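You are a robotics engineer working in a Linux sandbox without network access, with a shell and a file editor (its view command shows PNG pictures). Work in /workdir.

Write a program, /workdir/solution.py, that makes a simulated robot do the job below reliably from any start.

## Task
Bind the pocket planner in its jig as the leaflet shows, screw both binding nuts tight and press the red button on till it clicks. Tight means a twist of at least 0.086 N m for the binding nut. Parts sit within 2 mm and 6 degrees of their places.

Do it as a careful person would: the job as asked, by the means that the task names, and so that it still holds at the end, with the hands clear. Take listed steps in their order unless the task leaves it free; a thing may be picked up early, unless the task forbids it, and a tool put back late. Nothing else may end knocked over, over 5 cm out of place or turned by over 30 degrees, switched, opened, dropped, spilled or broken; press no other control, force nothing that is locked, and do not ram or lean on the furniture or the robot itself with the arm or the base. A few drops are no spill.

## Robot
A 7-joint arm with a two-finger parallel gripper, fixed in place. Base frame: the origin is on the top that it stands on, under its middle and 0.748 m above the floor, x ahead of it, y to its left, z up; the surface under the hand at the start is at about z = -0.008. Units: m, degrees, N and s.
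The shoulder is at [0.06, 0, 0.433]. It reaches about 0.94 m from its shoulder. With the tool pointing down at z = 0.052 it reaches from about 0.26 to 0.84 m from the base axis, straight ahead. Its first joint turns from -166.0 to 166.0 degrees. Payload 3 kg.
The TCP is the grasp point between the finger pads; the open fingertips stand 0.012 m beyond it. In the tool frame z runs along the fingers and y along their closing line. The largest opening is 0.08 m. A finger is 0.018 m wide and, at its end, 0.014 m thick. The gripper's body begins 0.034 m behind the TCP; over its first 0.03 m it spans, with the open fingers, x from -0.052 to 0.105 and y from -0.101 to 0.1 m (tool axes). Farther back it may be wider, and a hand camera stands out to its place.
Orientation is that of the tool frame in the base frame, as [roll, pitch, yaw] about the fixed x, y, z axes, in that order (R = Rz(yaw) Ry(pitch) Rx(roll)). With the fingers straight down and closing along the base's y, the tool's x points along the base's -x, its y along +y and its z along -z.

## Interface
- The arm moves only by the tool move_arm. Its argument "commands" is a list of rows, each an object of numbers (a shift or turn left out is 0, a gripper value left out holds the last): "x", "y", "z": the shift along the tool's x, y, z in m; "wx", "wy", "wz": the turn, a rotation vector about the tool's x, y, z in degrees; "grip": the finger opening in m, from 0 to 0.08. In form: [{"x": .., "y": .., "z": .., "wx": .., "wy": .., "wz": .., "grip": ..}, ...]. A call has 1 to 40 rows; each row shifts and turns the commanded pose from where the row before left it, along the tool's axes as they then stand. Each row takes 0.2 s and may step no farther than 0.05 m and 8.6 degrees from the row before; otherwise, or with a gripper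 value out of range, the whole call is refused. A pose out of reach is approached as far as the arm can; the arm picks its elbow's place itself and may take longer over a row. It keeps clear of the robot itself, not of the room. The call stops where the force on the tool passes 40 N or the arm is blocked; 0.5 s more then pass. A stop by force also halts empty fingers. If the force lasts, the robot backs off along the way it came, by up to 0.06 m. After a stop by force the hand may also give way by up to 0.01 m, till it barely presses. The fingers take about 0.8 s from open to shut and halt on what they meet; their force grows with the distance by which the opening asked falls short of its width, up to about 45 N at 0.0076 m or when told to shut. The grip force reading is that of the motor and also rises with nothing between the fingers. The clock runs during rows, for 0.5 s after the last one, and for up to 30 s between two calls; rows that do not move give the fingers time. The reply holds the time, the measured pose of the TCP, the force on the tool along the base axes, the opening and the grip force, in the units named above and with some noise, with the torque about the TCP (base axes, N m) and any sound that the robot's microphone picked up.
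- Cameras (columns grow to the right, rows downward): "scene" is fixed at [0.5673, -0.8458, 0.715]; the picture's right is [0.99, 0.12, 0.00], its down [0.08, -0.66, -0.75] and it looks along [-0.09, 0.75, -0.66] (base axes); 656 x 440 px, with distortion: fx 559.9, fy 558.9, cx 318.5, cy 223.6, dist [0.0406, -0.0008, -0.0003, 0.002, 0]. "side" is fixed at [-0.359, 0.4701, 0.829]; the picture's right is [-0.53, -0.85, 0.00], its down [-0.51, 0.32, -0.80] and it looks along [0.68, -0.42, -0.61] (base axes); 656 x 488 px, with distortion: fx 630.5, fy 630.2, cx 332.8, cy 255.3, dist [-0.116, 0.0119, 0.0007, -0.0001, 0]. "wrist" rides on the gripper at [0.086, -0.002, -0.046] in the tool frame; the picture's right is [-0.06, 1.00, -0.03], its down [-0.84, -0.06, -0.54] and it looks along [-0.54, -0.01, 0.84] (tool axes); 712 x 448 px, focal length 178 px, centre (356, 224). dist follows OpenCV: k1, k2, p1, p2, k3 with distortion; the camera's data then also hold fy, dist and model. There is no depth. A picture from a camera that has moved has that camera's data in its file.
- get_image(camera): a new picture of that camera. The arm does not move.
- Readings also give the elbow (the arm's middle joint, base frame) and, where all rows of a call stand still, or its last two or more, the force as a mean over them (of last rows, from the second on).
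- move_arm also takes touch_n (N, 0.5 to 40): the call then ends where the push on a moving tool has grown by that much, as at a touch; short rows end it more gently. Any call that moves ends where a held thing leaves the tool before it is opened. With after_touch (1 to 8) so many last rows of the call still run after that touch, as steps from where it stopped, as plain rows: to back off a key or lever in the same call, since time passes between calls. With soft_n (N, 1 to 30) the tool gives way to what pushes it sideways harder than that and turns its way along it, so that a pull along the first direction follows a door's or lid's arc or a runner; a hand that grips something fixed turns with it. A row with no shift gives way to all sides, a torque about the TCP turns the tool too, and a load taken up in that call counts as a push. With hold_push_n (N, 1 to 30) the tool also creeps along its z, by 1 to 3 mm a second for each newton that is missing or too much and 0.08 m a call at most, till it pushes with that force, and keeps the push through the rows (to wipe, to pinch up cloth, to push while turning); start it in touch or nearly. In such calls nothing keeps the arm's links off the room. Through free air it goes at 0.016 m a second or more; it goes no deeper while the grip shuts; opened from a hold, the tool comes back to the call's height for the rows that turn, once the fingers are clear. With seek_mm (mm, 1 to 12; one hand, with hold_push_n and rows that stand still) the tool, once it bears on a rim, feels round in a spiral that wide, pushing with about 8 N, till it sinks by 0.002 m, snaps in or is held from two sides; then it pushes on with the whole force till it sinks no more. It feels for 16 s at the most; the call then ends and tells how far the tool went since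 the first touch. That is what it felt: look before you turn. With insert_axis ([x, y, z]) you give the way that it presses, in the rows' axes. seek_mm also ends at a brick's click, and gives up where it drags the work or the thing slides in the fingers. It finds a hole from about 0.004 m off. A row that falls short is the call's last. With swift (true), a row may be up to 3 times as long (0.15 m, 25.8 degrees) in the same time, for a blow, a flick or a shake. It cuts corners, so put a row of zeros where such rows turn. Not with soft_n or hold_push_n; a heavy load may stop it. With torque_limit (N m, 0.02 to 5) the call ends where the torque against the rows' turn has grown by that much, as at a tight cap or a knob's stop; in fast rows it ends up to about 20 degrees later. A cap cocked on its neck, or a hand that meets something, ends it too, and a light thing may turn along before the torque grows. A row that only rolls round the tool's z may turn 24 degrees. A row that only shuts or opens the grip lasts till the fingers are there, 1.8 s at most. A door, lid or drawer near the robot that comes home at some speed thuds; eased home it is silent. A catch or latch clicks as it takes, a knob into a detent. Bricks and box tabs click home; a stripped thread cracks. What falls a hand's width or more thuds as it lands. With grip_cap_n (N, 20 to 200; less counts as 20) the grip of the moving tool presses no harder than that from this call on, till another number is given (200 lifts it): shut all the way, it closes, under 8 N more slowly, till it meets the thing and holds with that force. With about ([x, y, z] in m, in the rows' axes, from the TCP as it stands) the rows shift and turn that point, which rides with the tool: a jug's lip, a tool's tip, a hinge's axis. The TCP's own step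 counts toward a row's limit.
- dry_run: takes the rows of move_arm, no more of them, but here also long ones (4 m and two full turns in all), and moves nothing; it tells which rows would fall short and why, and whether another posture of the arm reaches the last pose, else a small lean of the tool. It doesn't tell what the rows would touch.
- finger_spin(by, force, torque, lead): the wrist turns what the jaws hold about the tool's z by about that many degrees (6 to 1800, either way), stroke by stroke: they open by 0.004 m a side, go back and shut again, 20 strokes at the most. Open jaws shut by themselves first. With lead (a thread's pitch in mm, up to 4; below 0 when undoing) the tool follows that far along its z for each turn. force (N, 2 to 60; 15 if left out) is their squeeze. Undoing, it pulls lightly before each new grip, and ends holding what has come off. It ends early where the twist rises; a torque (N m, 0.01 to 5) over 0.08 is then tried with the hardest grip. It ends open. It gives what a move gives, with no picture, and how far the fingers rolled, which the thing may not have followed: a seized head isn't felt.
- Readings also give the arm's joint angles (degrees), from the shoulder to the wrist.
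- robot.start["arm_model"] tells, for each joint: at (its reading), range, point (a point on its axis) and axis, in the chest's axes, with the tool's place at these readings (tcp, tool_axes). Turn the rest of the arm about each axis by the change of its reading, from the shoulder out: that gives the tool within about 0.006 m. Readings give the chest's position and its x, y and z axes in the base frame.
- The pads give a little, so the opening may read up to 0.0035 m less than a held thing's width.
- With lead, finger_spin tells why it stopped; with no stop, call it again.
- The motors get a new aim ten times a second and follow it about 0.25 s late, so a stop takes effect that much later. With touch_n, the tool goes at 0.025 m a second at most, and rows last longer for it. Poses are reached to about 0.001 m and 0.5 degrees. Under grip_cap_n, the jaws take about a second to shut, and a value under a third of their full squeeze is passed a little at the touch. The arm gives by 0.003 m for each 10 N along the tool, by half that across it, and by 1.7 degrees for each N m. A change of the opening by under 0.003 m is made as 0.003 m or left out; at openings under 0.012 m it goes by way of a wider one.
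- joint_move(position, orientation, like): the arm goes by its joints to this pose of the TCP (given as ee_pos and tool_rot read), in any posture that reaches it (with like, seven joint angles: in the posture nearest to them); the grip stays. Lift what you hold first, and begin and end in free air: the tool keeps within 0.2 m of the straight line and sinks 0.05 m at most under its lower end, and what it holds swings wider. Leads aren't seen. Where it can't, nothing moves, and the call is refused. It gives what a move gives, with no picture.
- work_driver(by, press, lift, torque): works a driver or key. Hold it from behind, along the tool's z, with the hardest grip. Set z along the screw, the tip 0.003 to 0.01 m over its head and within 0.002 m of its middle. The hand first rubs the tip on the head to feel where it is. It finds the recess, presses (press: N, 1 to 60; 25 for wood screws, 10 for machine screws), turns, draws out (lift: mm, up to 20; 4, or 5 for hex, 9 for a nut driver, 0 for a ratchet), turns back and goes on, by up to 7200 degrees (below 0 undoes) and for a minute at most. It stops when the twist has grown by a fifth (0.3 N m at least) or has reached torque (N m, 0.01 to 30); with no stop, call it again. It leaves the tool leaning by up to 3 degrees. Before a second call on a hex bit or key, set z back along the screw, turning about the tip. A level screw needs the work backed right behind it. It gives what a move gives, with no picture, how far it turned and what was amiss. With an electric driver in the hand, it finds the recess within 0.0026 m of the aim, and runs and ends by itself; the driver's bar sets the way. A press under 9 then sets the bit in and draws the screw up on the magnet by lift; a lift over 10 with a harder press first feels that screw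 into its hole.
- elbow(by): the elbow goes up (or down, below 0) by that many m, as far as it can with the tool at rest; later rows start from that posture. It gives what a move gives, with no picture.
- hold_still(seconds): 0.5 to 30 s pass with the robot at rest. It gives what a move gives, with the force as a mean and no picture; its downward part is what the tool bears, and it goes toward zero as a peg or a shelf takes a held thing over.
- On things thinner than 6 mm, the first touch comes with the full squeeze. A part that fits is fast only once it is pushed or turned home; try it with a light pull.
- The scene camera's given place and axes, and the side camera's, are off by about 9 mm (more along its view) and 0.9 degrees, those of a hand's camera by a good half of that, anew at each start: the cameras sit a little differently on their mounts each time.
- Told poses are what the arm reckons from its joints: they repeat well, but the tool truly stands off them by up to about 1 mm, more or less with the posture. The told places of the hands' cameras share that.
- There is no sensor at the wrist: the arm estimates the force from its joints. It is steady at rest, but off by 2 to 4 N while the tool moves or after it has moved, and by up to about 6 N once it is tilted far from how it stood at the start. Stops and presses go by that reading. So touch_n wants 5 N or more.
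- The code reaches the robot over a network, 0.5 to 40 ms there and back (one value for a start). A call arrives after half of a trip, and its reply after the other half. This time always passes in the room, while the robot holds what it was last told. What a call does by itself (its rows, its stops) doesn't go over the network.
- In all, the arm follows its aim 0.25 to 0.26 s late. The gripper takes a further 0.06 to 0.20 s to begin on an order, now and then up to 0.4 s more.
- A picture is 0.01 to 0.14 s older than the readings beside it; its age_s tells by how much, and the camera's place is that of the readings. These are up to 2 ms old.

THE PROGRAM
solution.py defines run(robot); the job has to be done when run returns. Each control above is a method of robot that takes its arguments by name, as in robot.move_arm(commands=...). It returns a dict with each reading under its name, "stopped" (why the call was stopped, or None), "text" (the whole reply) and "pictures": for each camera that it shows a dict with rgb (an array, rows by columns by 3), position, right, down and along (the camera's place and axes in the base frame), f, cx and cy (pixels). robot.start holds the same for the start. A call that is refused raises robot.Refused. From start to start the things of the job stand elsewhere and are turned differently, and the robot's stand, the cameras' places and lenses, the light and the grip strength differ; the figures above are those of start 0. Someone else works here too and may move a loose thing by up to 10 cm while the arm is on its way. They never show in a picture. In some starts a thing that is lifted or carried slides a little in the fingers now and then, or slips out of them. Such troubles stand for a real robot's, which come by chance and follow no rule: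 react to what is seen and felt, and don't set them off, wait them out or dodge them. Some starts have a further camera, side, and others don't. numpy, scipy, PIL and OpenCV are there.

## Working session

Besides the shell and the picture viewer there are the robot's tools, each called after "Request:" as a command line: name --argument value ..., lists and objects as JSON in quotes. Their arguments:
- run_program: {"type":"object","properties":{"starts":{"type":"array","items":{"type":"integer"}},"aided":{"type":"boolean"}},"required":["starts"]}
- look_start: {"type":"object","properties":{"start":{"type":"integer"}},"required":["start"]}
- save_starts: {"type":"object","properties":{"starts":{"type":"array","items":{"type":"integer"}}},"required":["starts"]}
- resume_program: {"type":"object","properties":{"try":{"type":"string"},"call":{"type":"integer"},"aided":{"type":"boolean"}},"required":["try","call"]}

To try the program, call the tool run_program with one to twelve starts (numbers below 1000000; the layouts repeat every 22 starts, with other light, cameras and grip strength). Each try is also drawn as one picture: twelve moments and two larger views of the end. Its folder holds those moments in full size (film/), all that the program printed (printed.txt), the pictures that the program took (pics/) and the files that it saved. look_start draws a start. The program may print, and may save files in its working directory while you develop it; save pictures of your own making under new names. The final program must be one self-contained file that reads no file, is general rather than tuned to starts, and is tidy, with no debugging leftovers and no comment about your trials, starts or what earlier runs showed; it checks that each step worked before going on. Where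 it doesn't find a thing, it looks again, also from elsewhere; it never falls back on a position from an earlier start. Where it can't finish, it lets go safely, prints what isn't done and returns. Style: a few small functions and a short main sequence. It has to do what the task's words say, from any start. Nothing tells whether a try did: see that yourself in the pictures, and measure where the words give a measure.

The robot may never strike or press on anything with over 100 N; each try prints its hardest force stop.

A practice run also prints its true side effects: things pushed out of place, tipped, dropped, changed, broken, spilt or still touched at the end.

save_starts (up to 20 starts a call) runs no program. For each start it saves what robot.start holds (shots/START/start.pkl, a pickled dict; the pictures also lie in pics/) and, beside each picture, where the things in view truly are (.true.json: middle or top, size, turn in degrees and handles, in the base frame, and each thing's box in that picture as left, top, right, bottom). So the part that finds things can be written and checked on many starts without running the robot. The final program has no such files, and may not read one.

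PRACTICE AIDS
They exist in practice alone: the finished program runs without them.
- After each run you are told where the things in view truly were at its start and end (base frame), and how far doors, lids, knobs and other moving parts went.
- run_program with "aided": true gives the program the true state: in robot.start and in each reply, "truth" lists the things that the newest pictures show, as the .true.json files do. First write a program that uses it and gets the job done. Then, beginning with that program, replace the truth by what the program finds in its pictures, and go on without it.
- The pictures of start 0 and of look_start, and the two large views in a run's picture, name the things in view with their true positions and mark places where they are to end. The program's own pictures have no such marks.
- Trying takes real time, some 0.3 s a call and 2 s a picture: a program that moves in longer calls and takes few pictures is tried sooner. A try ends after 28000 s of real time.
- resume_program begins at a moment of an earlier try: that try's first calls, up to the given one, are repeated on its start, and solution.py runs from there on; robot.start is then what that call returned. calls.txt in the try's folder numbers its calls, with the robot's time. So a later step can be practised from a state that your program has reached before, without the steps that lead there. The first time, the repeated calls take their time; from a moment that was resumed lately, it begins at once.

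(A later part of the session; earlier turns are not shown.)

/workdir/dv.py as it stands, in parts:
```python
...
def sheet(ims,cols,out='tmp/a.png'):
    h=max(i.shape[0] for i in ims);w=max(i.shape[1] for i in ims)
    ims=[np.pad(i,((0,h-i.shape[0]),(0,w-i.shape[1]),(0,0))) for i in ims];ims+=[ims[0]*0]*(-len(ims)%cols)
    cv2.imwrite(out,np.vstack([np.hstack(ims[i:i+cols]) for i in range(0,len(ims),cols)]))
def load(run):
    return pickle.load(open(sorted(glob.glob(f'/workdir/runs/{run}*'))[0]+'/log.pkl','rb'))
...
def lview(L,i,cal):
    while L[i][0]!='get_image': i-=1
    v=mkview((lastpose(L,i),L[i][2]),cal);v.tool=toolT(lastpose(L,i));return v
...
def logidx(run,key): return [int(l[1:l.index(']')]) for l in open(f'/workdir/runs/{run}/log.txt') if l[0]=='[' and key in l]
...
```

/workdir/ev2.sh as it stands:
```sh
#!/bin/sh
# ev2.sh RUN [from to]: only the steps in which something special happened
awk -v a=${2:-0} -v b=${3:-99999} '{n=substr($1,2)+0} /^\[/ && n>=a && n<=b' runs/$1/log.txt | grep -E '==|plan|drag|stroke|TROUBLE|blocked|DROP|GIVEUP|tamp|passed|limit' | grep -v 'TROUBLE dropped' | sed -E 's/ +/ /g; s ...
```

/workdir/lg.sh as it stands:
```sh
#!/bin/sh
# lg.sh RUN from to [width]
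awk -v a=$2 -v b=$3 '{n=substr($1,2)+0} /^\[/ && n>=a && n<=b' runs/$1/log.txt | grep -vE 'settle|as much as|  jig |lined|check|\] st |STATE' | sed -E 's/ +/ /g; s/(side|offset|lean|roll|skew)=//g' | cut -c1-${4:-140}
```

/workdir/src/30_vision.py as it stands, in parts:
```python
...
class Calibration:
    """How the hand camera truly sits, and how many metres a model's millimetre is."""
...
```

Request:
run_program --starts '[70,74,81,67,87,68,77,72,75,80,82,83]' --aided true

```text
start 70: the program ran to its end; ended at 1260 s after 623 calls; force stops 0; side effects: none; picture: runs/036_start70/film.png
truly, at the start (base frame, m): binding jig middle [0.45, 0.393, 0.008], turned 5.0 degrees; back cover middle [0.328, 0.251, 0.028], turned -84.0 degrees; page block middle [0.125, 0.4, 0.008], turned 16.0 degrees; pink divider middle [0.602, 0.411, 0.007], turned -180.0 degrees; page block middle [0.14, 0.271, 0.008], turned 6.0 degrees; purple divider middle [0.624, 0.266, 0.007], turned -9.0 degrees; page block middle [0.298, 0.417, 0.008], turned 12.0 degrees; green divider middle [0.704, 0.284, 0.007], turned -6.0 degrees; page block middle [0.789, 0.299, 0.008], turned 8.0 degrees; yellow divider middle [0.773, 0.432, 0.007], turned -176.0 degrees; page block middle [0.226, 0.274, 0.008], turned -175.0 degrees; orange divider middle [0.691, 0.422, 0.007], turned -167.0 degrees; front cover middle [0.213, 0.406, 0.009], turned -2.0 degrees; binding nut middle [0.422, 0.23, 0.004], turned -16.0 degrees; binding nut middle [0.55, 0.246, -0.004], turned 129.0 degrees; cover button middle [0.495, 0.213, 0.003], turned -151.0 degrees
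truly, at the end (base frame, m): binding jig middle [0.45, 0.393, 0.008], turned 5.0 degrees; back cover middle [0.45, 0.393, 0.041], turned 6.0 degrees; page block middle [0.45, 0.393, 0.036], turned 6.0 degrees; pink divider middle [0.451, 0.389, 0.028], turned 6.0 degrees; page block middle [0.451, 0.393, 0.048], turned 5.0 degrees; purple divider middle [0.451, 0.388, 0.033], turned 6.0 degrees; page block middle [0.45, 0.393, 0.025], turned 6.0 degrees; green divider middle [0.45, 0.389, 0.039], turned 5.0 degrees; page block middle [0.45, 0.393, 0.042], turned 5.0 degrees; yellow divider middle [0.45, 0.389, 0.045], turned 5.0 degrees; page block middle [0.45, 0.393, 0.031], turned 6.0 degrees; orange divider middle [0.451, 0.389, 0.051], turned 6.0 degrees; front cover middle [0.45, 0.394, 0.055], turned 6.0 degrees; binding nut middle [0.428, 0.422, 0.06], turned -47.0 degrees; binding nut middle [0.434, 0.36, 0.06], turned -5.0 degrees; cover button middle [0.462, 0.395, 0.059], turned 36.0 degrees
The planner is bound.

start 74: the program ran to its end; ended at 1224 s after 549 calls; force stops 0; side effects: none; picture: runs/036_start74/film.png
truly, at the start (base frame, m): binding jig middle [0.358, -0.243, 0.015], turned -97.0 degrees; back cover middle [0.243, -0.081, 0.035], turned -136.0 degrees; page block middle [0.386, 0.081, 0.016], turned 102.0 degrees; pink divider middle [0.205, -0.468, 0.015], turned -88.0 degrees; page block middle [0.376, -0.001, 0.016], turned 100.0 degrees; purple divider middle [0.347, -0.459, 0.015], turned -97.0 degrees; page block middle [0.369, -0.091, 0.016], turned 82.0 degrees; green divider middle [0.343, -0.549, 0.015], turned 107.0 degrees; page block middle [0.218, -0.549, 0.016], turned 79.0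 degrees; yellow divider middle [0.205, -0.378, 0.015], turned -88.0 degrees; page block middle [0.244, 0.018, 0.016], turned -88.0 degrees; orange divider middle [0.338, -0.38, 0.015], turned -80.0 degrees; front cover middle [0.255, 0.092, 0.017], turned -82.0 degrees; binding nut middle [0.152, -0.205, 0.012], turned 84.0 degrees; binding nut middle [0.154, -0.281, 0.012], turned 90.0 degrees; cover button middle [0.177, -0.253, 0.011], turned 112.0 degrees
truly, at the end (base frame, m): binding jig middle [0.358, -0.243, 0.015], turned -97.0 degrees; back cover middle [0.358, -0.243, 0.047], turned -96.0 degrees; page block middle [0.358, -0.243, 0.042], turned -96.0 degrees; pink divider middle [0.355, -0.243, 0.034], turned -96.0 degrees; page block middle [0.358, -0.244, 0.036], turned -96.0 degrees; purple divider middle [0.355, -0.243, 0.039], turned -96.0 degrees; page block middle [0.358, -0.243, 0.031], turned -96.0 degrees; green divider middle [0.355, -0.242, 0.045], turned -96.0 degrees; page block middle [0.359, -0.243, 0.047], turned -96.0 degrees; yellow divider middle [0.355, -0.243, 0.05], turned -95.0 degrees; page block middle [0.359, -0.243, 0.053], turned -95.0 degrees; orange divider middle [0.354, -0.243, 0.056], turned -96.0 degrees; front cover middle [0.358, -0.243, 0.059], turned -96.0 degrees; binding nut middle [0.39, -0.228, 0.065], turned 92.0 degrees; binding nut middle [0.331, -0.221, 0.065], turned -107.0 degrees; cover button middle [0.357, -0.255, 0.064], turned 94.0 degrees
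green divider: it slipped out of the fingers
The planner is bound.

start 81: the program ran to its end; ended at 1203 s after 557 calls; force stops 0; side effects: none; picture: runs/036_start81/film.png
truly, at the start (base frame, m): binding jig middle [0.535, -0.038, 0.017], turned -42.0 degrees; back cover middle [0.349, -0.036, 0.038], turned 126.0 degrees; page block middle [0.34, 0.224, 0.018], turned 121.0 degrees; pink divider middle [0.628, -0.329, 0.017], turned 151.0 degrees; page block middle [0.408, 0.155, 0.018], turned 150.0 degrees; purple divider middle [0.552, -0.272, 0.017], turned 120.0 degrees; page block middle [0.699, -0.378, 0.018], turned 136.0 degrees; green divider middle [0.794, -0.269, 0.017], turned -7.0 degrees; page block middle [0.236, 0.123, 0.018], turned 126.0 degrees; yellow divider middle [0.712, -0.208, 0.017], turned -23.0 degrees; page block middle [0.475, 0.079, 0.018], turned 147.0 degrees; orange divider middle [0.648, -0.154, 0.017], turned -36.0 degrees; front cover middle [0.296, 0.049, 0.02], turned 134.0 degrees; binding nut middle [0.372, -0.132, 0.013], turned -25.0 degrees; binding nut middle [0.418, -0.204, 0.013], turned 103.0 degrees; cover button middle [0.395, -0.161, 0.012], turned -90.0 degrees
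truly, at the end (base frame, m): binding jig middle [0.535, -0.038, 0.017], turned -42.0 degrees; back cover middle [0.534, -0.038, 0.051], turned -42.0 degrees; page block middle [0.534, -0.038, 0.045], turned -42.0 degrees; pink divider middle [0.531, -0.041, 0.037], turned -42.0 degrees; page block middle [0.534, -0.038, 0.04], turned -42.0 degrees; purple divider middle [0.531, -0.041, 0.043], turned -42.0 degrees; page block middle [0.534, -0.039, 0.051], turned -42.0 degrees; green divider middle [0.531, -0.042, 0.048], turned -42.0 degrees; page block middle [0.533, -0.039, 0.057], turned -42.0 degrees; yellow divider middle [0.531, -0.042, 0.054], turned -42.0 degrees; page block middle [0.534, -0.038, 0.034], turned -42.0 degrees; orange divider middle [0.531, -0.041, 0.06], turned -42.0 degrees; front cover middle [0.534, -0.038, 0.064], turned -42.0 degrees; binding nut middle [0.54, -0.002, 0.07], turned 77.0 degrees; binding nut middle [0.498, -0.048, 0.07], turned 31.0 degrees; cover button middle [0.544, -0.046, 0.069], turned -87.0 degrees
The planner is bound.

start 67: the program ran to its end; ended at 1232 s after 593 calls; force stops 0; side effects: none; picture: runs/036_start67/film.png
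truly, at the start (base frame, m): binding jig middle [0.524, -0.124, 0.011], turned 130.0 degrees; back cover middle [0.264, -0.076, 0.027], turned 119.0 degrees; page block middle [0.34, 0.17, 0.012], turned 114.0 degrees; pink divider middle [0.568, -0.367, 0.01], turned -51.0 degrees; page block middle [0.384, 0.092, 0.012], turned 117.0 degrees; purple divider middle [0.508, -0.302, 0.01], turned 132.0 degrees; page block middle [0.629, -0.431, 0.012], turned -53.0 degrees; green divider middle [0.672, -0.285, 0.01], turned -67.0 degrees; page block middle [0.227, 0.094, 0.012], turned 120.0 degrees; yellow divider middle [0.621, -0.212, 0.01], turned -73.0 degrees; page block middle [0.438, 0.028, 0.012], turned 122.0 degrees; orange divider middle [0.732, -0.347, 0.01], turned -72.0 degrees; front cover middle [0.271, 0.021, 0.013], turned -54.0 degrees; binding nut middle [0.336, -0.19, 0.007], turned -145.0 degrees; binding nut middle [0.372, -0.254, 0.007], turned 0.0 degrees; cover button middle [0.401, -0.275, 0.006], turned -33.0 degrees
truly, at the end (base frame, m): binding jig middle [0.523, -0.124, 0.011], turned 131.0 degrees; back cover middle [0.523, -0.124, 0.044], turned -50.0 degrees; page block middle [0.523, -0.124, 0.045], turned -50.0 degrees; pink divider middle [0.52, -0.127, 0.03], turned -49.0 degrees; page block middle [0.522, -0.124, 0.033], turned -49.0 degrees; purple divider middle [0.519, -0.127, 0.036], turned -49.0 degrees; page block middle [0.522, -0.124, 0.039], turned -49.0 degrees; green divider middle [0.52, -0.127, 0.042], turned -49.0 degrees; page block middle [0.523, -0.124, 0.05], turned -49.0 degrees; yellow divider middle [0.519, -0.126, 0.048], turned -49.0 degrees; page block middle [0.523, -0.124, 0.028], turned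 -49.0 degrees; orange divider middle [0.519, -0.127, 0.053], turned -50.0 degrees; front cover middle [0.523, -0.124, 0.057], turned -49.0 degrees; binding nut middle [0.487, -0.129, 0.063], turned -104.0 degrees; binding nut middle [0.534, -0.089, 0.063], turned 77.0 degrees; cover button middle [0.532, -0.133, 0.062], turned 146.0 degrees
purple divider: it slipped out of the fingers
The planner is bound.

start 87: the program ran to its end; ended at 1321 s after 626 calls; force stops 0; side effects: none; picture: runs/036_start87/film.png
truly, at the start (base frame, m): binding jig middle [0.347, 0.305, 0.008], turned -95.0 degrees; back cover middle [0.179, 0.516, 0.022], turned -116.0 degrees; page block middle [0.395, 0.69, 0.008], turned 90.0 degrees; pink divider middle [0.395, 0.076, 0.007], turned -99.0 degrees; page block middle [0.39, 0.612, 0.008], turned -97.0 degrees; purple divider middle [0.269, 0.163, 0.007], turned -92.0 degrees; page block middle [0.389, 0.528, 0.008], turned 81.0 degrees; green divider middle [0.268, 0.075, 0.007], turned 87.0 degrees; page block middle [0.26, -0.01, 0.008], turned 86.0 degrees; yellow divider middle [0.403, 0.155, 0.007], turned 84.0 degrees; page block middle [0.259, 0.62, 0.008], turned -87.0 degrees; orange divider middle [0.398, -0.012, 0.007], turned 95.0 degrees; front cover middle [0.259, 0.702, 0.009], turned 91.0 degrees; binding nut middle [0.18, 0.357, -0.004], turned -71.0 degrees; binding nut middle [0.231, 0.4, 0.004], turned -175.0 degrees; cover button middle [0.226, 0.308, 0.003], turned 107.0 degrees
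truly, at the end (base frame, m): binding jig middle [0.4, 0.27, 0.008], turned -95.0 degrees; back cover middle [0.4, 0.271, 0.042], turned -95.0 degrees; page block middle [0.4, 0.271, 0.043], turned -95.0 degrees; pink divider middle [0.396, 0.271, 0.028], turned -94.0 degrees; page block middle [0.399, 0.27, 0.031], turned -95.0 degrees; purple divider middle [0.396, 0.271, 0.034], turned -95.0 degrees; page block middle [0.4, 0.271, 0.025], turned -94.0 degrees; green divider middle [0.395, 0.271, 0.04], turned -95.0 degrees; page block middle [0.4, 0.271, 0.048], turned -95.0 degrees; yellow divider middle [0.396, 0.271, 0.046], turned -95.0 degrees; page block middle [0.4, 0.271, 0.037], turned -95.0 degrees; orange divider middle [0.396, 0.271, 0.051], turned -95.0 degrees; front cover middle [0.4, 0.271, 0.056], turned -95.0 degrees; binding nut middle [0.37, 0.293, 0.061], turned 30.0 degrees; binding nut middle [0.433, 0.288, 0.061], turned -53.0 degrees; cover button middle [0.399, 0.258, 0.06], turned 111.0 degrees
page block: the page block is not seen in the fingers
The planner is bound.

start 68: the program ran to its end; ended at 1647 s after 780 calls; force stops 0; side effects: the hand isn't clear of pl nov; picture: runs/036_start68/film.png
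truly, at the start (base frame, m): binding jig middle [0.47, 0.03, 0.012], turned -139.0 degrees; back cover middle [0.467, 0.334, 0.027], turned -121.0 degrees; page block middle [0.721, 0.276, 0.012], turned -141.0 degrees; pink divider middle [0.336, -0.148, 0.01], turned -106.0 degrees; page block middle [0.193, -0.192, 0.012], turned 81.0 degrees; purple divider middle [0.237, -0.035, 0.01], turned -105.0 degrees; page block middle [0.59, 0.179, 0.012], turned -146.0 degrees; green divider middle [0.219, -0.109, 0.01], turned 80.0 degrees; page block middle [0.651, 0.227, 0.012], turned 30.0 degrees; yellow divider middle [0.362, -0.076, 0.01], turned -109.0 degrees; page block middle [0.578, 0.327, 0.012], turned 25.0 degrees; orange divider middle [0.316, -0.227, 0.01], turned -115.0 degrees; front cover middle [0.64, 0.379, 0.013], turned 22.0 degrees; binding nut middle [0.383, 0.166, 0.008], turned 2.0 degrees; binding nut middle [0.301, 0.139, 0.008], turned 143.0 degrees; cover button middle [0.345, 0.168, 0.007], turned 74.0 degrees
truly, at the end (base frame, m): binding jig middle [0.47, 0.03, 0.012], turned -139.0 degrees; back cover middle [0.471, 0.03, 0.047], turned -139.0 degrees; page block middle [0.471, 0.03, 0.047], turned -139.0 degrees; pink divider middle [0.467, 0.033, 0.033], turned -138.0 degrees; page block middle [0.471, 0.03, 0.053], turned -139.0 degrees; purple divider middle [0.468, 0.033, 0.039], turned -139.0 degrees; page block middle [0.47, 0.03, 0.03], turned -138.0 degrees; green divider middle [0.468, 0.034, 0.044], turned -139.0 degrees; page block middle [0.471, 0.03, 0.036], turned -139.0 degrees; yellow divider middle [0.468, 0.034, 0.05], turned -139.0 degrees; page block middle [0.471, 0.03, 0.041], turned -139.0 degrees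; orange divider middle [0.468, 0.033, 0.056], turned -139.0 degrees; front cover middle [0.471, 0.03, 0.06], turned -139.0 degrees; binding nut middle [0.465, 0.067, 0.066], turned -109.0 degrees; binding nut middle [0.507, 0.02, 0.066], turned -155.0 degrees; cover button middle [0.345, 0.168, 0.007], turned 74.0 degrees
page block: the arm fell short
page block: the fingers missed the page block
^^^^^^^^^^^^^^^
  File "solution.py", line 1652, in f
    if _tm.time() - _T0[0] > _CAP or _tm.process_time() > _CAP or len(_LOG) > 3000: raise _Abort('time cap')
                                                                                    ^^^^^^^^^^^^^^^^^^^^^^^^
<run_path>._Abort: time cap

start 77: the program ran to its end; ended at 1997 s after 984 calls; force stops 0; side effects: the hand isn't clear of pl block0; picture: runs/036_start77/film.png
truly, at the start (base frame, m): binding jig middle [0.432, -0.097, 0.011], turned -157.0 degrees; back cover middle [0.505, 0.1, 0.03], turned 37.0 degrees; page block middle [0.713, 0.132, 0.011], turned -154.0 degrees; pink divider middle [0.259, -0.264, 0.01], turned -160.0 degrees; page block middle [0.658, 0.073, 0.011], turned -152.0 degrees; purple divider middle [0.321, -0.211, 0.01], turned -155.0 degrees; page block middle [0.598, 0.012, 0.011], turned -139.0 degrees; green divider middle [0.173, -0.16, 0.01], turned 46.0 degrees; page block middle [0.112, -0.218, 0.011], turned 29.0 degrees; yellow divider middle [0.243, -0.108, 0.01], turned 41.0 degrees; page block middle [0.561, 0.165, 0.011], turned -140.0 degrees; orange divider middle [0.19, -0.316, 0.01], turned 26.0 degrees; front cover middle [0.62, 0.216, 0.012], turned 33.0 degrees; binding nut middle [0.351, 0.078, 0.008], turned 2.0 degrees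; binding nut middle [0.321, 0.048, 0.008], turned 88.0 degrees; cover button middle [0.301, 0.01, 0.007], turned -25.0 degrees
truly, at the end (base frame, m): binding jig middle [0.432, -0.098, 0.011], turned -157.0 degrees; back cover middle [0.432, -0.098, 0.044], turned -156.0 degrees; page block middle [0.432, -0.098, 0.044], turned -156.0 degrees; pink divider middle [0.43, -0.094, 0.03], turned -156.0 degrees; page block middle [0.432, -0.098, 0.033], turned -156.0 degrees; purple divider middle [0.43, -0.094, 0.036], turned -156.0 degrees; page block middle [0.432, -0.097, 0.027], turned -156.0 degrees; green divider middle [0.431, -0.094, 0.042], turned -156.0 degrees; page block middle [0.432, -0.098, 0.05], turned -156.0 degrees; yellow divider middle [0.43, -0.094, 0.047], turned -156.0 degrees; page block middle [0.432, -0.098, 0.039], turned -156.0 degrees; orange divider middle [0.43, -0.094, 0.053], turned -156.0 degrees; front cover middle [0.432, -0.098, 0.057], turned -156.0 degrees; binding nut middle [0.437, -0.062, 0.062], turned 81.0 degrees; binding nut middle [0.462, -0.118, 0.062], turned -10.0 degrees; cover button middle [0.301, 0.01, 0.007], turned -25.0 degrees
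page block: it slipped out of the fingers
page block: it slipped out of the fingers
page block: it slipped out of the fingers
page block: the page block can't be taken
^^^^^^^^^^^^^^^
  File "solution.py", line 1652, in f
    if _tm.time() - _T0[0] > _CAP or _tm.process_time() > _CAP or len(_LOG) > 3000: raise _Abort('time cap')
                                                                                    ^^^^^^^^^^^^^^^^^^^^^^^^
<run_path>._Abort: time cap

start 72: the program ran to its end; ended at 1237 s after 573 calls; force stops 0; side effects: none; picture: runs/036_start72/film.png
truly, at the start (base frame, m): binding jig middle [0.262, 0.355, 0.009], turned -89.0 degrees; back cover middle [0.171, 0.498, 0.03], turned -156.0 degrees; page block middle [0.286, 0.695, 0.012], turned 115.0 degrees; pink divider middle [0.345, 0.115, 0.011], turned -79.0 degrees; page block middle [0.213, 0.018, 0.012], turned -100.0 degrees; purple divider middle [0.192, 0.191, 0.011], turned -91.0 degrees; page block middle [0.307, 0.52, 0.012], turned -82.0 degrees; green divider middle [0.203, 0.108, 0.011], turned 82.0 degrees; page block middle [0.142, 0.678, 0.012], turned -96.0 degrees; yellow divider middle [0.355, 0.024, 0.011], turned -88.0 degrees; page block middle [0.148, 0.591, 0.012], turned -73.0 degrees; orange divider middle [0.332, 0.209, 0.011], turned -90.0 degrees; front cover middle [0.29, 0.611, 0.013], turned -79.0 degrees; binding nut middle [0.107, 0.378, 0.007], turned -114.0 degrees; binding nut middle [0.126, 0.293, 0.007], turned 173.0 degrees; cover button middle [0.107, 0.341, 0.006], turned -158.0 degrees
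truly, at the end (base frame, m): binding jig middle [0.263, 0.354, 0.009], turned -88.0 degrees; back cover middle [0.262, 0.355, 0.041], turned -88.0 degrees; page block middle [0.263, 0.355, 0.036], turned -88.0 degrees; pink divider middle [0.259, 0.355, 0.028], turned -88.0 degrees; page block middle [0.263, 0.355, 0.047], turned -88.0 degrees; purple divider middle [0.259, 0.355, 0.033], turned -88.0 degrees; page block middle [0.262, 0.355, 0.025], turned -88.0 degrees; green divider middle [0.259, 0.355, 0.039], turned -88.0 degrees; page block middle [0.263, 0.355, 0.041], turned -88.0 degrees; yellow divider middle [0.259, 0.355, 0.044], turned -88.0 degrees; page block middle [0.263, 0.355, 0.031], turned -88.0 degrees; orange divider middle [0.259, 0.355, 0.049], turned -88.0 degrees; front cover middle [0.263, 0.355, 0.053], turned -87.0 degrees; binding nut middle [0.233, 0.372, 0.058], turned 84.0 degrees; binding nut middle [0.291, 0.374, 0.058], turned 4.0 degrees; cover button middle [0.264, 0.343, 0.058], turned -169.0 degrees
The planner is bound.

start 75: the program ran to its end; ended at 1516 s after 661 calls; force stops 0; side effects: the hand isn't clear of pl nut1; picture: runs/036_start75/film.png
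truly, at the start (base frame, m): binding jig middle [0.362, 0.383, 0.012], turned 16.0 degrees; back cover middle [0.201, 0.297, 0.032], turned -147.0 degrees; page block middle [0.019, 0.421, 0.015], turned 15.0 degrees; pink divider middle [0.661, 0.475, 0.013], turned -154.0 degrees; page block middle [0.106, 0.425, 0.015], turned 5.0 degrees; purple divider middle [0.517, 0.302, 0.013], turned -164.0 degrees; page block middle [0.187, 0.434, 0.015], turned -167.0 degrees; green divider middle [0.49, 0.44, 0.013], turned -171.0 degrees; page block middle [0.025, 0.283, 0.015], turned -157.0 degrees; yellow divider middle [0.573, 0.453, 0.013], turned -160.0 degrees; page block middle [0.688, 0.34, 0.015], turned 162.0 degrees; orange divider middle [0.61, 0.311, 0.013], turned 160.0 degrees; front cover middle [0.116, 0.289, 0.016], turned 19.0 degrees; binding nut middle [0.33, 0.243, 0.01], turned -111.0 degrees; binding nut middle [0.409, 0.241, 0.01], turned -118.0 degrees; cover button middle [0.361, 0.233, 0.009], turned 73.0 degrees
truly, at the end (base frame, m): binding jig middle [0.351, 0.383, 0.012], turned 8.0 degrees; back cover middle [0.351, 0.383, 0.042], turned 8.0 degrees; page block middle [0.351, 0.384, 0.043], turned 9.0 degrees; pink divider middle [0.352, 0.38, 0.03], turned 9.0 degrees; page block middle [0.351, 0.384, 0.032], turned 9.0 degrees; purple divider middle [0.352, 0.38, 0.035], turned 9.0 degrees; page block middle [0.351, 0.383, 0.027], turned 8.0 degrees; green divider middle [0.352, 0.38, 0.04], turned 9.0 degrees; page block middle [0.351, 0.384, 0.048], turned 9.0 degrees; yellow divider middle [0.352, 0.38, 0.045], turned 9.0 degrees; page block middle [0.351, 0.383, 0.038], turned 9.0 degrees; orange divider middle [0.351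, 0.38, 0.051], turned 8.0 degrees; front cover middle [0.351, 0.384, 0.054], turned 8.0 degrees; binding nut middle [0.329, 0.408, 0.059], turned 141.0 degrees; binding nut middle [0.337, 0.353, 0.059], turned -36.0 degrees; cover button middle [0.361, 0.233, 0.009], turned 73.0 degrees
yellow divider: it slipped out of the fingers
orange divider: it slipped out of the fingers
^^^^^^^^^^^^^^^
  File "solution.py", line 1652, in f
    if _tm.time() - _T0[0] > _CAP or _tm.process_time() > _CAP or len(_LOG) > 3000: raise _Abort('time cap')
                                                                                    ^^^^^^^^^^^^^^^^^^^^^^^^
<run_path>._Abort: time cap

start 80: the program ran to its end; ended at 1235 s after 581 calls; force stops 0; side effects: none; picture: runs/036_start80/film.png
truly, at the start (base frame, m): binding jig middle [0.397, 0.371, 0.009], turned 13.0 degrees; back cover middle [0.257, 0.272, 0.03], turned 59.0 degrees; page block middle [0.052, 0.385, 0.012], turned -180.0 degrees; pink divider middle [0.552, 0.272, 0.011], turned 15.0 degrees; page block middle [0.143, 0.394, 0.012], turned -9.0 degrees; purple divider middle [0.532, 0.419, 0.011], turned 12.0 degrees; page block middle [0.742, 0.301, 0.012], turned -168.0 degrees; green divider middle [0.644, 0.285, 0.011], turned -176.0 degrees; page block middle [0.069, 0.245, 0.012], turned -170.0 degrees; yellow divider middle [0.712, 0.444, 0.011], turned 161.0 degrees; page block middle [0.163, 0.254, 0.012], turned -148.0 degrees; orange divider middle [0.622, 0.427, 0.011], turned -176.0 degrees; front cover middle [0.234, 0.41, 0.013], turned 14.0 degrees; binding nut middle [0.364, 0.222, 0.007], turned -82.0 degrees; binding nut middle [0.455, 0.224, 0.007],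 turned 18.0 degrees; cover button middle [0.399, 0.218, 0.006], turned -89.0 degrees
truly, at the end (base frame, m): binding jig middle [0.397, 0.371, 0.009], turned 13.0 degrees; back cover middle [0.397, 0.371, 0.039], turned 13.0 degrees; page block middle [0.397, 0.371, 0.029], turned 13.0 degrees; pink divider middle [0.398, 0.367, 0.026], turned 13.0 degrees; page block middle [0.397, 0.371, 0.024], turned 13.0 degrees; purple divider middle [0.398, 0.368, 0.031], turned 13.0 degrees; page block middle [0.397, 0.372, 0.034], turned 13.0 degrees; green divider middle [0.397, 0.368, 0.037], turned 13.0 degrees; page block middle [0.397, 0.371, 0.044], turned 13.0 degrees; yellow divider middle [0.397, 0.368, 0.042], turned 14.0 degrees; page block middle [0.397, 0.371, 0.039], turned 14.0 degrees; orange divider middle [0.397, 0.367, 0.047], turned 14.0 degrees; front cover middle [0.397, 0.371, 0.05], turned 13.0 degrees; binding nut middle [0.386, 0.34, 0.055], turned 131.0 degrees; binding nut middle [0.373, 0.394, 0.055], turned -97.0 degrees; cover button middle [0.408, 0.373, 0.055], turned -89.0 degrees
The planner is bound.

start 82: the program ran to its end; ended at 1454 s after 473 calls; force stops 0; side effects: none; picture: runs/036_start82/film.png
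truly, at the start (base frame, m): binding jig middle [0.35, 0.378, 0.007], turned 8.0 degrees; back cover middle [0.212, 0.276, 0.029], turned 10.0 degrees; page block middle [0.029, 0.403, 0.009], turned -20.0 degrees; pink divider middle [0.699, 0.398, 0.008], turned 163.0 degrees; page block middle [0.696, 0.257, 0.009], turned -17.0 degrees; purple divider middle [0.603, 0.255, 0.008], turned -18.0 degrees; page block middle [0.213, 0.408, 0.009], turned -8.0 degrees; green divider middle [0.608, 0.401, 0.008], turned -13.0 degrees; page block middle [0.031, 0.26, 0.009], turned -10.0 degrees; yellow divider middle [0.504, 0.263, 0.008], turned 10.0 degrees; page block middle [0.125, 0.267, 0.009], turned 10.0 degrees; orange divider middle [0.514, 0.406, 0.008], turned -9.0 degrees; front cover middle [0.12, 0.406, 0.011], turned -9.0 degrees; binding nut middle [0.308, 0.193, -0.004], turned -166.0 degrees; binding nut middle [0.38, 0.244, 0.004], turned -37.0 degrees; cover button middle [0.419, 0.233, 0.003], turned 162.0 degrees
truly, at the end (base frame, m): binding jig middle [0.351, 0.378, 0.007], turned 8.0 degrees; back cover middle [0.253, 0.354, 0.021], turned 4.0 degrees; page block middle [0.021, 0.401, 0.009], turned -19.0 degrees; pink divider middle [0.699, 0.398, 0.008], turned 163.0 degrees; page block middle [0.696, 0.257, 0.009], turned -17.0 degrees; purple divider middle [0.603, 0.255, 0.008], turned -18.0 degrees; page block middle [0.204, 0.409, 0.009], turned -8.0 degrees; green divider middle [0.608, 0.401, 0.008], turned -13.0 degrees; page block middle [0.026, 0.259, 0.009], turned -9.0 degrees; yellow divider middle [0.504, 0.263, 0.008], turned 10.0 degrees; page block middle [0.119, 0.267, 0.009], turned 10.0 degrees; orange divider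 middle [0.514, 0.406, 0.008], turned -9.0 degrees; front cover middle [0.113, 0.405, 0.011], turned -8.0 degrees; binding nut middle [0.308, 0.193, -0.004], turned -166.0 degrees; binding nut middle [0.38, 0.244, 0.004], turned -37.0 degrees; cover button middle [0.419, 0.233, 0.003], turned 162.0 degrees
back cover: it slipped out of the fingers
back cover: the back cover can't be taken
back cover: the back cover is not to be seen
back cover: the back cover is not to be seen
back cover: the back cover is not to be seen
back cover: the back cover is not to be seen
Stopped, because the back cover is not in its place. Not done: back cover, page block, pink divider, page block, purple divider, page block, green divider, page block, yellow divider, page block, orange divider, front cover, binding nut, binding nut, button

start 83: the program ran to its end; ended at 1315 s after 673 calls; force stops 1, the hardest at 40 N; side effects: none; picture: runs/036_start83/film.png
truly, at the start (base frame, m): binding jig middle [0.538, -0.05, 0.01], turned -59.0 degrees; back cover middle [0.314, -0.061, 0.027], turned 156.0 degrees; page block middle [0.323, 0.211, 0.012], turned 130.0 degrees; pink divider middle [0.535, -0.26, 0.011], turned 121.0 degrees; page block middle [0.397, 0.153, 0.012], turned 151.0 degrees; purple divider middle [0.777, -0.27, 0.011], turned -40.0 degrees; page block middle [0.456, 0.083, 0.012], turned -53.0 degrees; green divider middle [0.634, -0.15, 0.011], turned 138.0 degrees; page block middle [0.678, -0.377, 0.012], turned -46.0 degrees; yellow divider middle [0.709, -0.209, 0.011], turned 149.0 degrees; page block middle [0.288, 0.041, 0.012], turned -56.0 degrees; orange divider middle [0.603, -0.324, 0.011], turned -73.0 degrees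; front cover middle [0.226, 0.107, 0.014], turned 123.0 degrees; binding nut middle [0.412, -0.074, 0.007], turned -14.0 degrees; binding nut middle [0.465, -0.179, 0.007], turned 86.0 degrees; cover button middle [0.418, -0.199, -0.002], turned -37.0 degrees
truly, at the end (base frame, m): binding jig middle [0.538, -0.05, 0.01], turned -59.0 degrees; back cover middle [0.539, -0.05, 0.042], turned -58.0 degrees; page block middle [0.539, -0.05, 0.037], turned -58.0 degrees; pink divider middle [0.536, -0.052, 0.029], turned -58.0 degrees; page block middle [0.539, -0.05, 0.032], turned -58.0 degrees; purple divider middle [0.535, -0.052, 0.034], turned -58.0 degrees; page block middle [0.539, -0.05, 0.026], turned -58.0 degrees; green divider middle [0.536, -0.052, 0.04], turned -58.0 degrees; page block middle [0.539, -0.05, 0.043], turned -58.0 degrees; yellow divider middle [0.536, -0.052, 0.045], turned -58.0 degrees; page block middle [0.538, -0.05, 0.048], turned -58.0 degrees; orange divider middle [0.536, -0.052, 0.051], turned -58.0 degrees; front cover middle [0.539, -0.05, 0.055], turned -58.0 degrees; binding nut middle [0.554, -0.019, 0.06], turned -174.0 degrees; binding nut middle [0.504, -0.05, 0.06], turned 119.0 degrees; cover button middle [0.545, -0.06, 0.059], turned -171.0 degrees
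button: it slipped out of the fingers
The planner is bound.
```

```bash
cd /workdir; for s in 70 74 81 67 87 68 77 72 75 80 82 83; do echo "#$s $(tail -1 runs/036_start$s/log.txt)"; ./ev2.sh 036_start$s | sed -E 's/ @[0-9]*m cpu [0-9]*m//g' | cut -c1-1500; done
```

```text
#70 [624] END @39.5m cpu 1.3m
[117] == page block; plan (-90,0,0,0) 2 r32 t[0 0] z15 ; tamp 0
[150] == purple divider; plan (-90,-23,0,0) 2 r62 t[0 0] z15 ; tamp 0
[310] == yellow divider; plan (-90,42,35,-4) 4 r82 t[0 0] z14 ROUGH; drag ((0,0),(0,20),0) to [0 20 0 0 0 0] t[0 0] z14; stroke 30 210; plan (-90,42,35,-4) 2 r82 t[0 0] z15 ROUGH; plan (-90,0,0,0) 2 r37 t[0 0] z15 
#74 [550] END @46.6m cpu 1.3m
[200] == green divider; plan (-90,0,0,0) 2 r61 t[0 0] z16 ; TROUBLE it slipped out of the fingers
#81 [558] END @39.5m cpu 1.3m
#67 [594] END @41.3m cpu 1.3m
[71] == page block; plan (-90,0,0,0) 2 r37 t[0 0] z16 ; tamp 0
[159] == purple divider; plan (-90,0,0,0) 2 r53 t[0 0] z16 ; TROUBLE it slipped out of the fingers
#87 [627] END @42.6m cpu 1.4m
[91] == page block; plan (-90,0,0,0) 2 r62 t[0 0] z14 ; tamp 0
[333] == page block; plan (-90,-23,-10,0) 2 r20 t[0 0] z15 ; TROUBLE the page block is not seen in the fingers
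#68 [781] END @51.5m cpu 3.2m
[64] == page block; plan (-90,-23,-10,-4) 2 r56 t[0 0] z14 ; tamp 0
[155] == purple divider; plan (-90,42,20,4) 4 r19 t[0 0] z13 ROUGH; drag ((0,0),(0,5),0) to [0 5 0 0 0 0] t[0 0] z14; stroke 30 270; plan (-90,42,20,4) 2 r19 t[0 0] z14 ROUGH; plan (-90,12,0,0) 2 r53 t[0 0] z15 
[260] == page block; plan (-90,-23,-20,4) 2 r61 t[0 0] z14 ; TROUBLE the arm fell short
[316] == page block; plan (-90,0,0,4) 2 r34 t[-8 8] z24 ; TROUBLE the fingers missed the page block
[345] == page block; plan (-90,42,10,-8) 4 r36 t[-14 8] z19 ROUGH; drag ((0,-38),(-5,5),0) to [-5 26 7 9 15 0] t[-13 6] z12; stroke 0 270; plan (-90,23,10,0) 2 r34 t[0 13] z12 
[393] == green divider; plan (90,-42,35,4) 4 r20 t[0 0] z13 ROUGH; drag ((0,0),(0,-10),0) to [0 -10 -3 0 0 0] t[0 0] z16; stroke 30 60; plan (90,-42,35,4) 2 r20 t[0 0] z15 ROUGH; plan (-90,0,0,0) 2 r53 t[0 0] z15 
[520] == page block; plan (-90,12,0,0) 4 r38 t[0 0] z53 ; drag ((19,38),(-5,-5),0) to [-37 -15 3 0 0 0] t[20 3] z49; stroke 0 270; plan (-90,-12,0,0) 2 r23 t[0 0] z14 
#77 [985] END @50.5m cpu 2.7m
[70] == page block; plan (-90,0,0,0) 2 r53 t[0 0] z15 ; TROUBLE it slipped out of the fingers
[91] == page block; plan (-90,12,0,0) 4 r41 t[28 0] z22 ; drag ((-19,0),(-10,-10),0) to [-10 -10 -18 0 -30 0] t[41 0] z41 @5m c; stroke 0 270; plan (90,-23,20,0) 4 r50 t[0 0] z0 ; drag ((0,0),(0,25),0) to [-20 45 0 0 0 0] t[1 0] z0; stroke 0 150; plan (-90,-42,-10,0) 4 r52 t[0 0] z0 ROUGH; drag ((0,0),(-25,25),0) to [-25 55 0 0 0 0] t[0 0] z0; stroke 0 300; plan (90,-23,20,0) 2 r50 t[0 0] z0 ; tamp 0
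[199] == pink divider; plan (-90,0,0,0) 2 r33 t[0 0] z15 ; tamp 0
[315] == purple divider; plan (-90,0,0,0) 2 r33 t[0 0] z15 ; tamp 0
[372] == green divider; plan (-90,-23,-10,0) 2 r19 t[0 0] z16 ; tamp 0
[420] == page block; plan (-90,0,0,0) 2 r66 t[0 0] z15 ; TROUBLE it slipped out of the fingers
[484] == page block; plan (-90,-23,0,0) 2 r22 t[0 0] z15 ; TROUBLE it slipped out of the fingers
[507] == page block; plan (-90,23,0,-4) 4 r30 t[8 0] z4 ; drag ((0,0),(-15,15),0) to [-15 15 -4 0 -9 0] t[17 0] z9; stroke 0 -90; plan (-90,23,0,-8) 2 r31 t[12 0] z6 ROUGH; blocked 4; plan (-90,23,0,-8) 4 r30 t[11 0] z5 ROUGH; drag ((19,0),(0,5),0) to [0 5 -1 0 -12 0] t[11 0] z6; stroke 0 -90; plan (-90,23,0,-8) 2 r30 t[11 0] z6 ROUGH; blocked 4; plan (-90,23,0,-4) 4 r30 t[8 0] z4 ; drag ((19,0),(-5,0),0) to [-5 0 -1 0 -9 0] t[11 0] z6; stroke 0 -90; plan (-90,23,0,-8) 2 r30 t[11 0] z6 ROUGH; blocked 5; plan (-90,12,0,-4) 4 r30 t[8 0] z4 ; drag ((0,0),(0,5),0) to [0 5 -1 0 -9 0] t[11 0] z5; stroke 0 -90; plan (-90,12,0,-8) 2 r30 t[10 0] z5 ROUGH; blocked 7; TROUBLE the page block can't be taken
[670] == page block; plan (-90,-23,0,-8) -1 r30 t[10 0] z5 ROUGH; blocked 8; plan (-90,12,0,-4) 4 r29 t[8 0] z4 ; drag ((0,0),(5,0),0) to [5 0 -1 0 -9 0] t[10 0] z5; stroke 0 -90; plan (-90,12,0,-8) 2 r29 t[11 0] z5 ROUGH; blocked 7; plan (-90,23,0,-4) 4 r30 t[8 0] z4 ; drag ((19,38),(0,-10),0) to [0 -10 0 0 -9 0] t[10 0] z5; stroke 15 60; plan (-90,23,0,-8) 2 r30 t[10 0] z6 ROUGH; blocked 6; plan (-90,23,0,-8) 4 r30 t[11 0] z6 ROUGH; drag ((0,0),(10,0),0) to [10 0 0 0 -12 0] t[10 0] z5; stroke 0 -90; plan (-90,23,0,-4) 2 r30 t[11 0] z6 
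#72 [574] END @42.5m cpu 1.2m
#75 [662] END @50.2m cpu 3.1m
[265] == yellow divider; plan (-90,0,0,0) 2 r68 t[0 0] z18 ; TROUBLE it slipped out of the fingers
[286] == yellow divider; plan (-90,42,20,-4) 4 r59 t[14 0] z12 ROUGH; drag ((-19,0),(25,25),0) to [41 23 -3 0 -15 0] t[-19 1] z16 @14m cpu ; stroke 0 -90; plan (-90,42,0,0) 4 r58 t[0 0] z0 ROUGH; drag ((0,0),(10,10),0) to [9 46 0 0 0 0] t[0 0] z0; stroke 0 0; plan (-90,42,0,0) 4 r59 t[0 0] z0 ROUGH; drag ((0,0),(0,40),0) to [0 37 0 0 0 0] t[0 0] z0; stroke 0 0; plan (-90,42,0,0) 2 r59 t[0 0] z0 ROUGH; plan (-90,0,0,0) 2 r66 t[0 0] z18 ; tamp 0
[464] == orange divider; plan (-90,0,0,0) 2 r67 t[-6 -4] z16 ; TROUBLE it slipped out of the fingers
#80 [582] END @41.8m cpu 2.6m
[74] == page block; plan (-90,0,0,0) 2 r40 t[0 0] z19 ; tamp 0
[171] == purple divider; plan (-90,0,0,0) 2 r63 t[-1 0] z18 ; tamp 0
#82 [474] END @30.2m cpu 14.7m
[34] == back cover; plan (-90,0,0,0) 2 r31 t[0 0] z17 ; TROUBLE it slipped out of the fingers
[53] == back cover; plan (-90,0,0,-4) 4 r42 t[23 0] z24 ; drag ((0,0),(15,0),0) to [14 0 6 0 -24 0] t[34 0] z17; stroke 0 -90; plan (-90,0,0,-8) 4 r41 t[26 0] z25 ; drag ((0,0),(15,-15),0) to [14 -14 8 0 -27 0] t[34 0] z17; stroke 0 -90; plan (-90,0,0,-4) 4 r40 t[26 0] z25 ; drag ((0,0),(15,-15),0) to [14 -14 7 0 -27 0] t[36 0] z17; stroke 0 -90; plan (-90,12,0,0) 4 r41 t[26 0] z25 ; drag ((0,0),(15,0),0) to [14 0 7 0 -27 0] t[35 0] z17; stroke 0 -90; plan (90,0,0,0) 4 r42 t[26 0] z25 ; drag ((0,0),(15,15),0) to [14 14 7 0 -27 0] t[36 0] z17; stroke 0 -90; plan (-90,-12,0,0) 4 r43 t[26 0] z25 ; drag ((0,0),(15,15),0) to [14 14 7 0 -27 0] t[35 0] z18; stroke 0 -90; plan (-90,-23,0,0) 4 r43 t[26 0] z25 ; drag ((0,0),(15,15),0) to [14 14 6 0 -27 0] t[35 0] z18; stroke 0 -90; plan (90,-12,0,0) 4 r43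 t[26 0] z25 ; drag ((0,0),(15,0),0) to [14 0 7 0 -27 0] t[35 0] z17; stroke 0 -90; TROUBLE the back cover can't be taken
[256] == back cover; TROUBLE the back cover is not to be seen
[316] == back cover; TROUBLE the back cover is not to be seen
[368] == back cover; TROUBLE the back cover is not to be seen
[420] == back cover; TROUBLE the back cover is not to be seen
#83 [674] END @43.1m cpu 1.5m
[63] == page block; plan (-90,0,0,0) 2 r40 t[0 0] z18 ; tamp 0
[170] == purple divider; plan (-90,0,0,0) 2 r76 t[0 0] z17 ; tamp 0
[594] == button; plan 3 90 0 0; STOP move_arm stopped in row 35: the force on the tool passed its lim; TROUBLE it slipped out of the fingers
```

```bash
cd /workdir && sed -i 's/50 \* 60/100 * 60/' logwrap.py; ./lg.sh 036_start82 34 100 150 | grep -v tray; ./lg.sh 036_start82 236 290 150 | grep -v tray; cat dr.py; cat > tmp/a.py <<'E'
from dv import *
L=load('036_start82')
c=Calibration()
I=[lview(L,i-1,c).rgb[...,::-1] for i in [logidx('036_start82','recognise')[k] for k in (1,3,9,10)]]
sheet(I,2)
E
PYTHONPATH=$PYTHONPATH:. python3 tmp/a.py
```

```text
[34] leaflet 221 (np.float64(0.7049118782255732), np.float64(30.378815074414078), array([ 0.03, -0.12, 0.03]))
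[34] read 0.15 0.45 [0 1 2 3 4]
[34] stock 13 [('cover', 95, 85, 0.29), ('cover', 91, 50, 0.32), ('page', 96, 95, 0.18), ('page', 99, 100, 0.08), ('page', 98, 100, 0.11), ('page', 98
[34] == back cover @3.5m cpu 0.7m
[37] recognise 0 [(185, 0, 0), (135, 0, 0)]
[39] plan Grasp(-90, 0, 0, 0) 2 r 0.3151 tilt [-0.12 -0.2 ] z 17.66 
[44] hover [-0.12 -0.3 -0.71 -0.06 -0.08 -0.07] 0.991 0.8284
[48] STOP move_arm stopped in row 8: the held thing left the tool; the commanded pose is now the measured one [-1.6, 2.2, 0.2]
[48] TROUBLE it slipped out of the fingers @4.0m cpu 0.7m
[53] change inf
[53] == back cover @4.1m cpu 0.7m
[58] recognise 45 []
[62] recognise 45 []
[66] recognise 45 []
[70] recognise 45 []
[84] recognise 45 []
[88] recognise 45 []
[92] recognise 1 [(150, 0, 35)]
[96] measure [-0.28 0.09 -0.39 0.31 -0.02 -0.21]
[98] plan Grasp(-90, 0, 0, -4) 4 r 0.4215 tilt [23.3 0. ] z 24.3 
[98] drag ((0, 0), (15, 0), 0) to [ 14.93 0. 6.88 -0. -24. -0. ] tilt [34.76 0.12] z 17.39 @8.9m cpu 3.3m
[99] stroke 0 -90
[236] recognise 2 [(155, 5, 35)]
[240] measure [-0.33 0.02 -0.46 0.16 -0.12 -0.14]
[242] plan Grasp(90, -12, 0, 0) 4 r 0.4334 tilt [26.01 0. ] z 25.36 
[242] drag ((0, 0), (15, 0), 0) to [ 14.93 0. 7.92 -0. -27. -0. ] tilt [35.66 0.1 ] z 17.39 @11.9m cpu 3.7m
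[243] stroke 0 -90
[251] TROUBLE the back cover can't be taken @12.1m cpu 3.7m
[256] change inf
[256] == back cover @12.2m cpu 3.7m
[261] recognise 45 []
[265] recognise 45 []
[269] recognise 45 []
[273] recognise 45 []
[287] recognise 45 []
"""dr.py RUN from to [max]: crops of the find views, with the drag that followed"""
from dv import *
import re
ims=[];A=sys.argv[1:]
for run,a,b in zip(A[::3],A[1::3],A[2::3]):
    L=load(run);c=Calibration();c.mm=.001
    lines=open(f'runs/{run}/log.txt').read().split('\n');name=None
    for l in lines:
        if not l.startswith('['): continue
        i=int(l[1:l.index(']')])
        if '] == ' in l: name=l.split('== ')[1]
        if int(a)<=i<=int(b) and ' drag (' in l:
            j=max(k for k in logidx(run,'recognise') if k<=i);v=lview(L,j-1,c)
            T=[t for t in L[j-1][2]['truth'] if t['name']==name];t=min(T,key=lambda t:apart(shift(*t['centre']),v.tool@shift(.03,0,.1)))
            im=cv2.resize(crop(v,t['centre'],1,250),(230,230),interpolation=cv2.INTER_AREA)
            txt=re.sub(r'\.\d*| (?=[-\d(])','',l.split('drag ')[1].split(' to ')[0]);tl=re.sub(r'\.\d*','',l.split('tilt')[1])
            cv2.putText(im,'%d %s'%(i,txt),(2,12),0,.38,(0,0,255));cv2.putText(im,tl,(2,224),0,.38,(0,0,255));ims.append(im)
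    del L
sheet(ims[:18],6)
```

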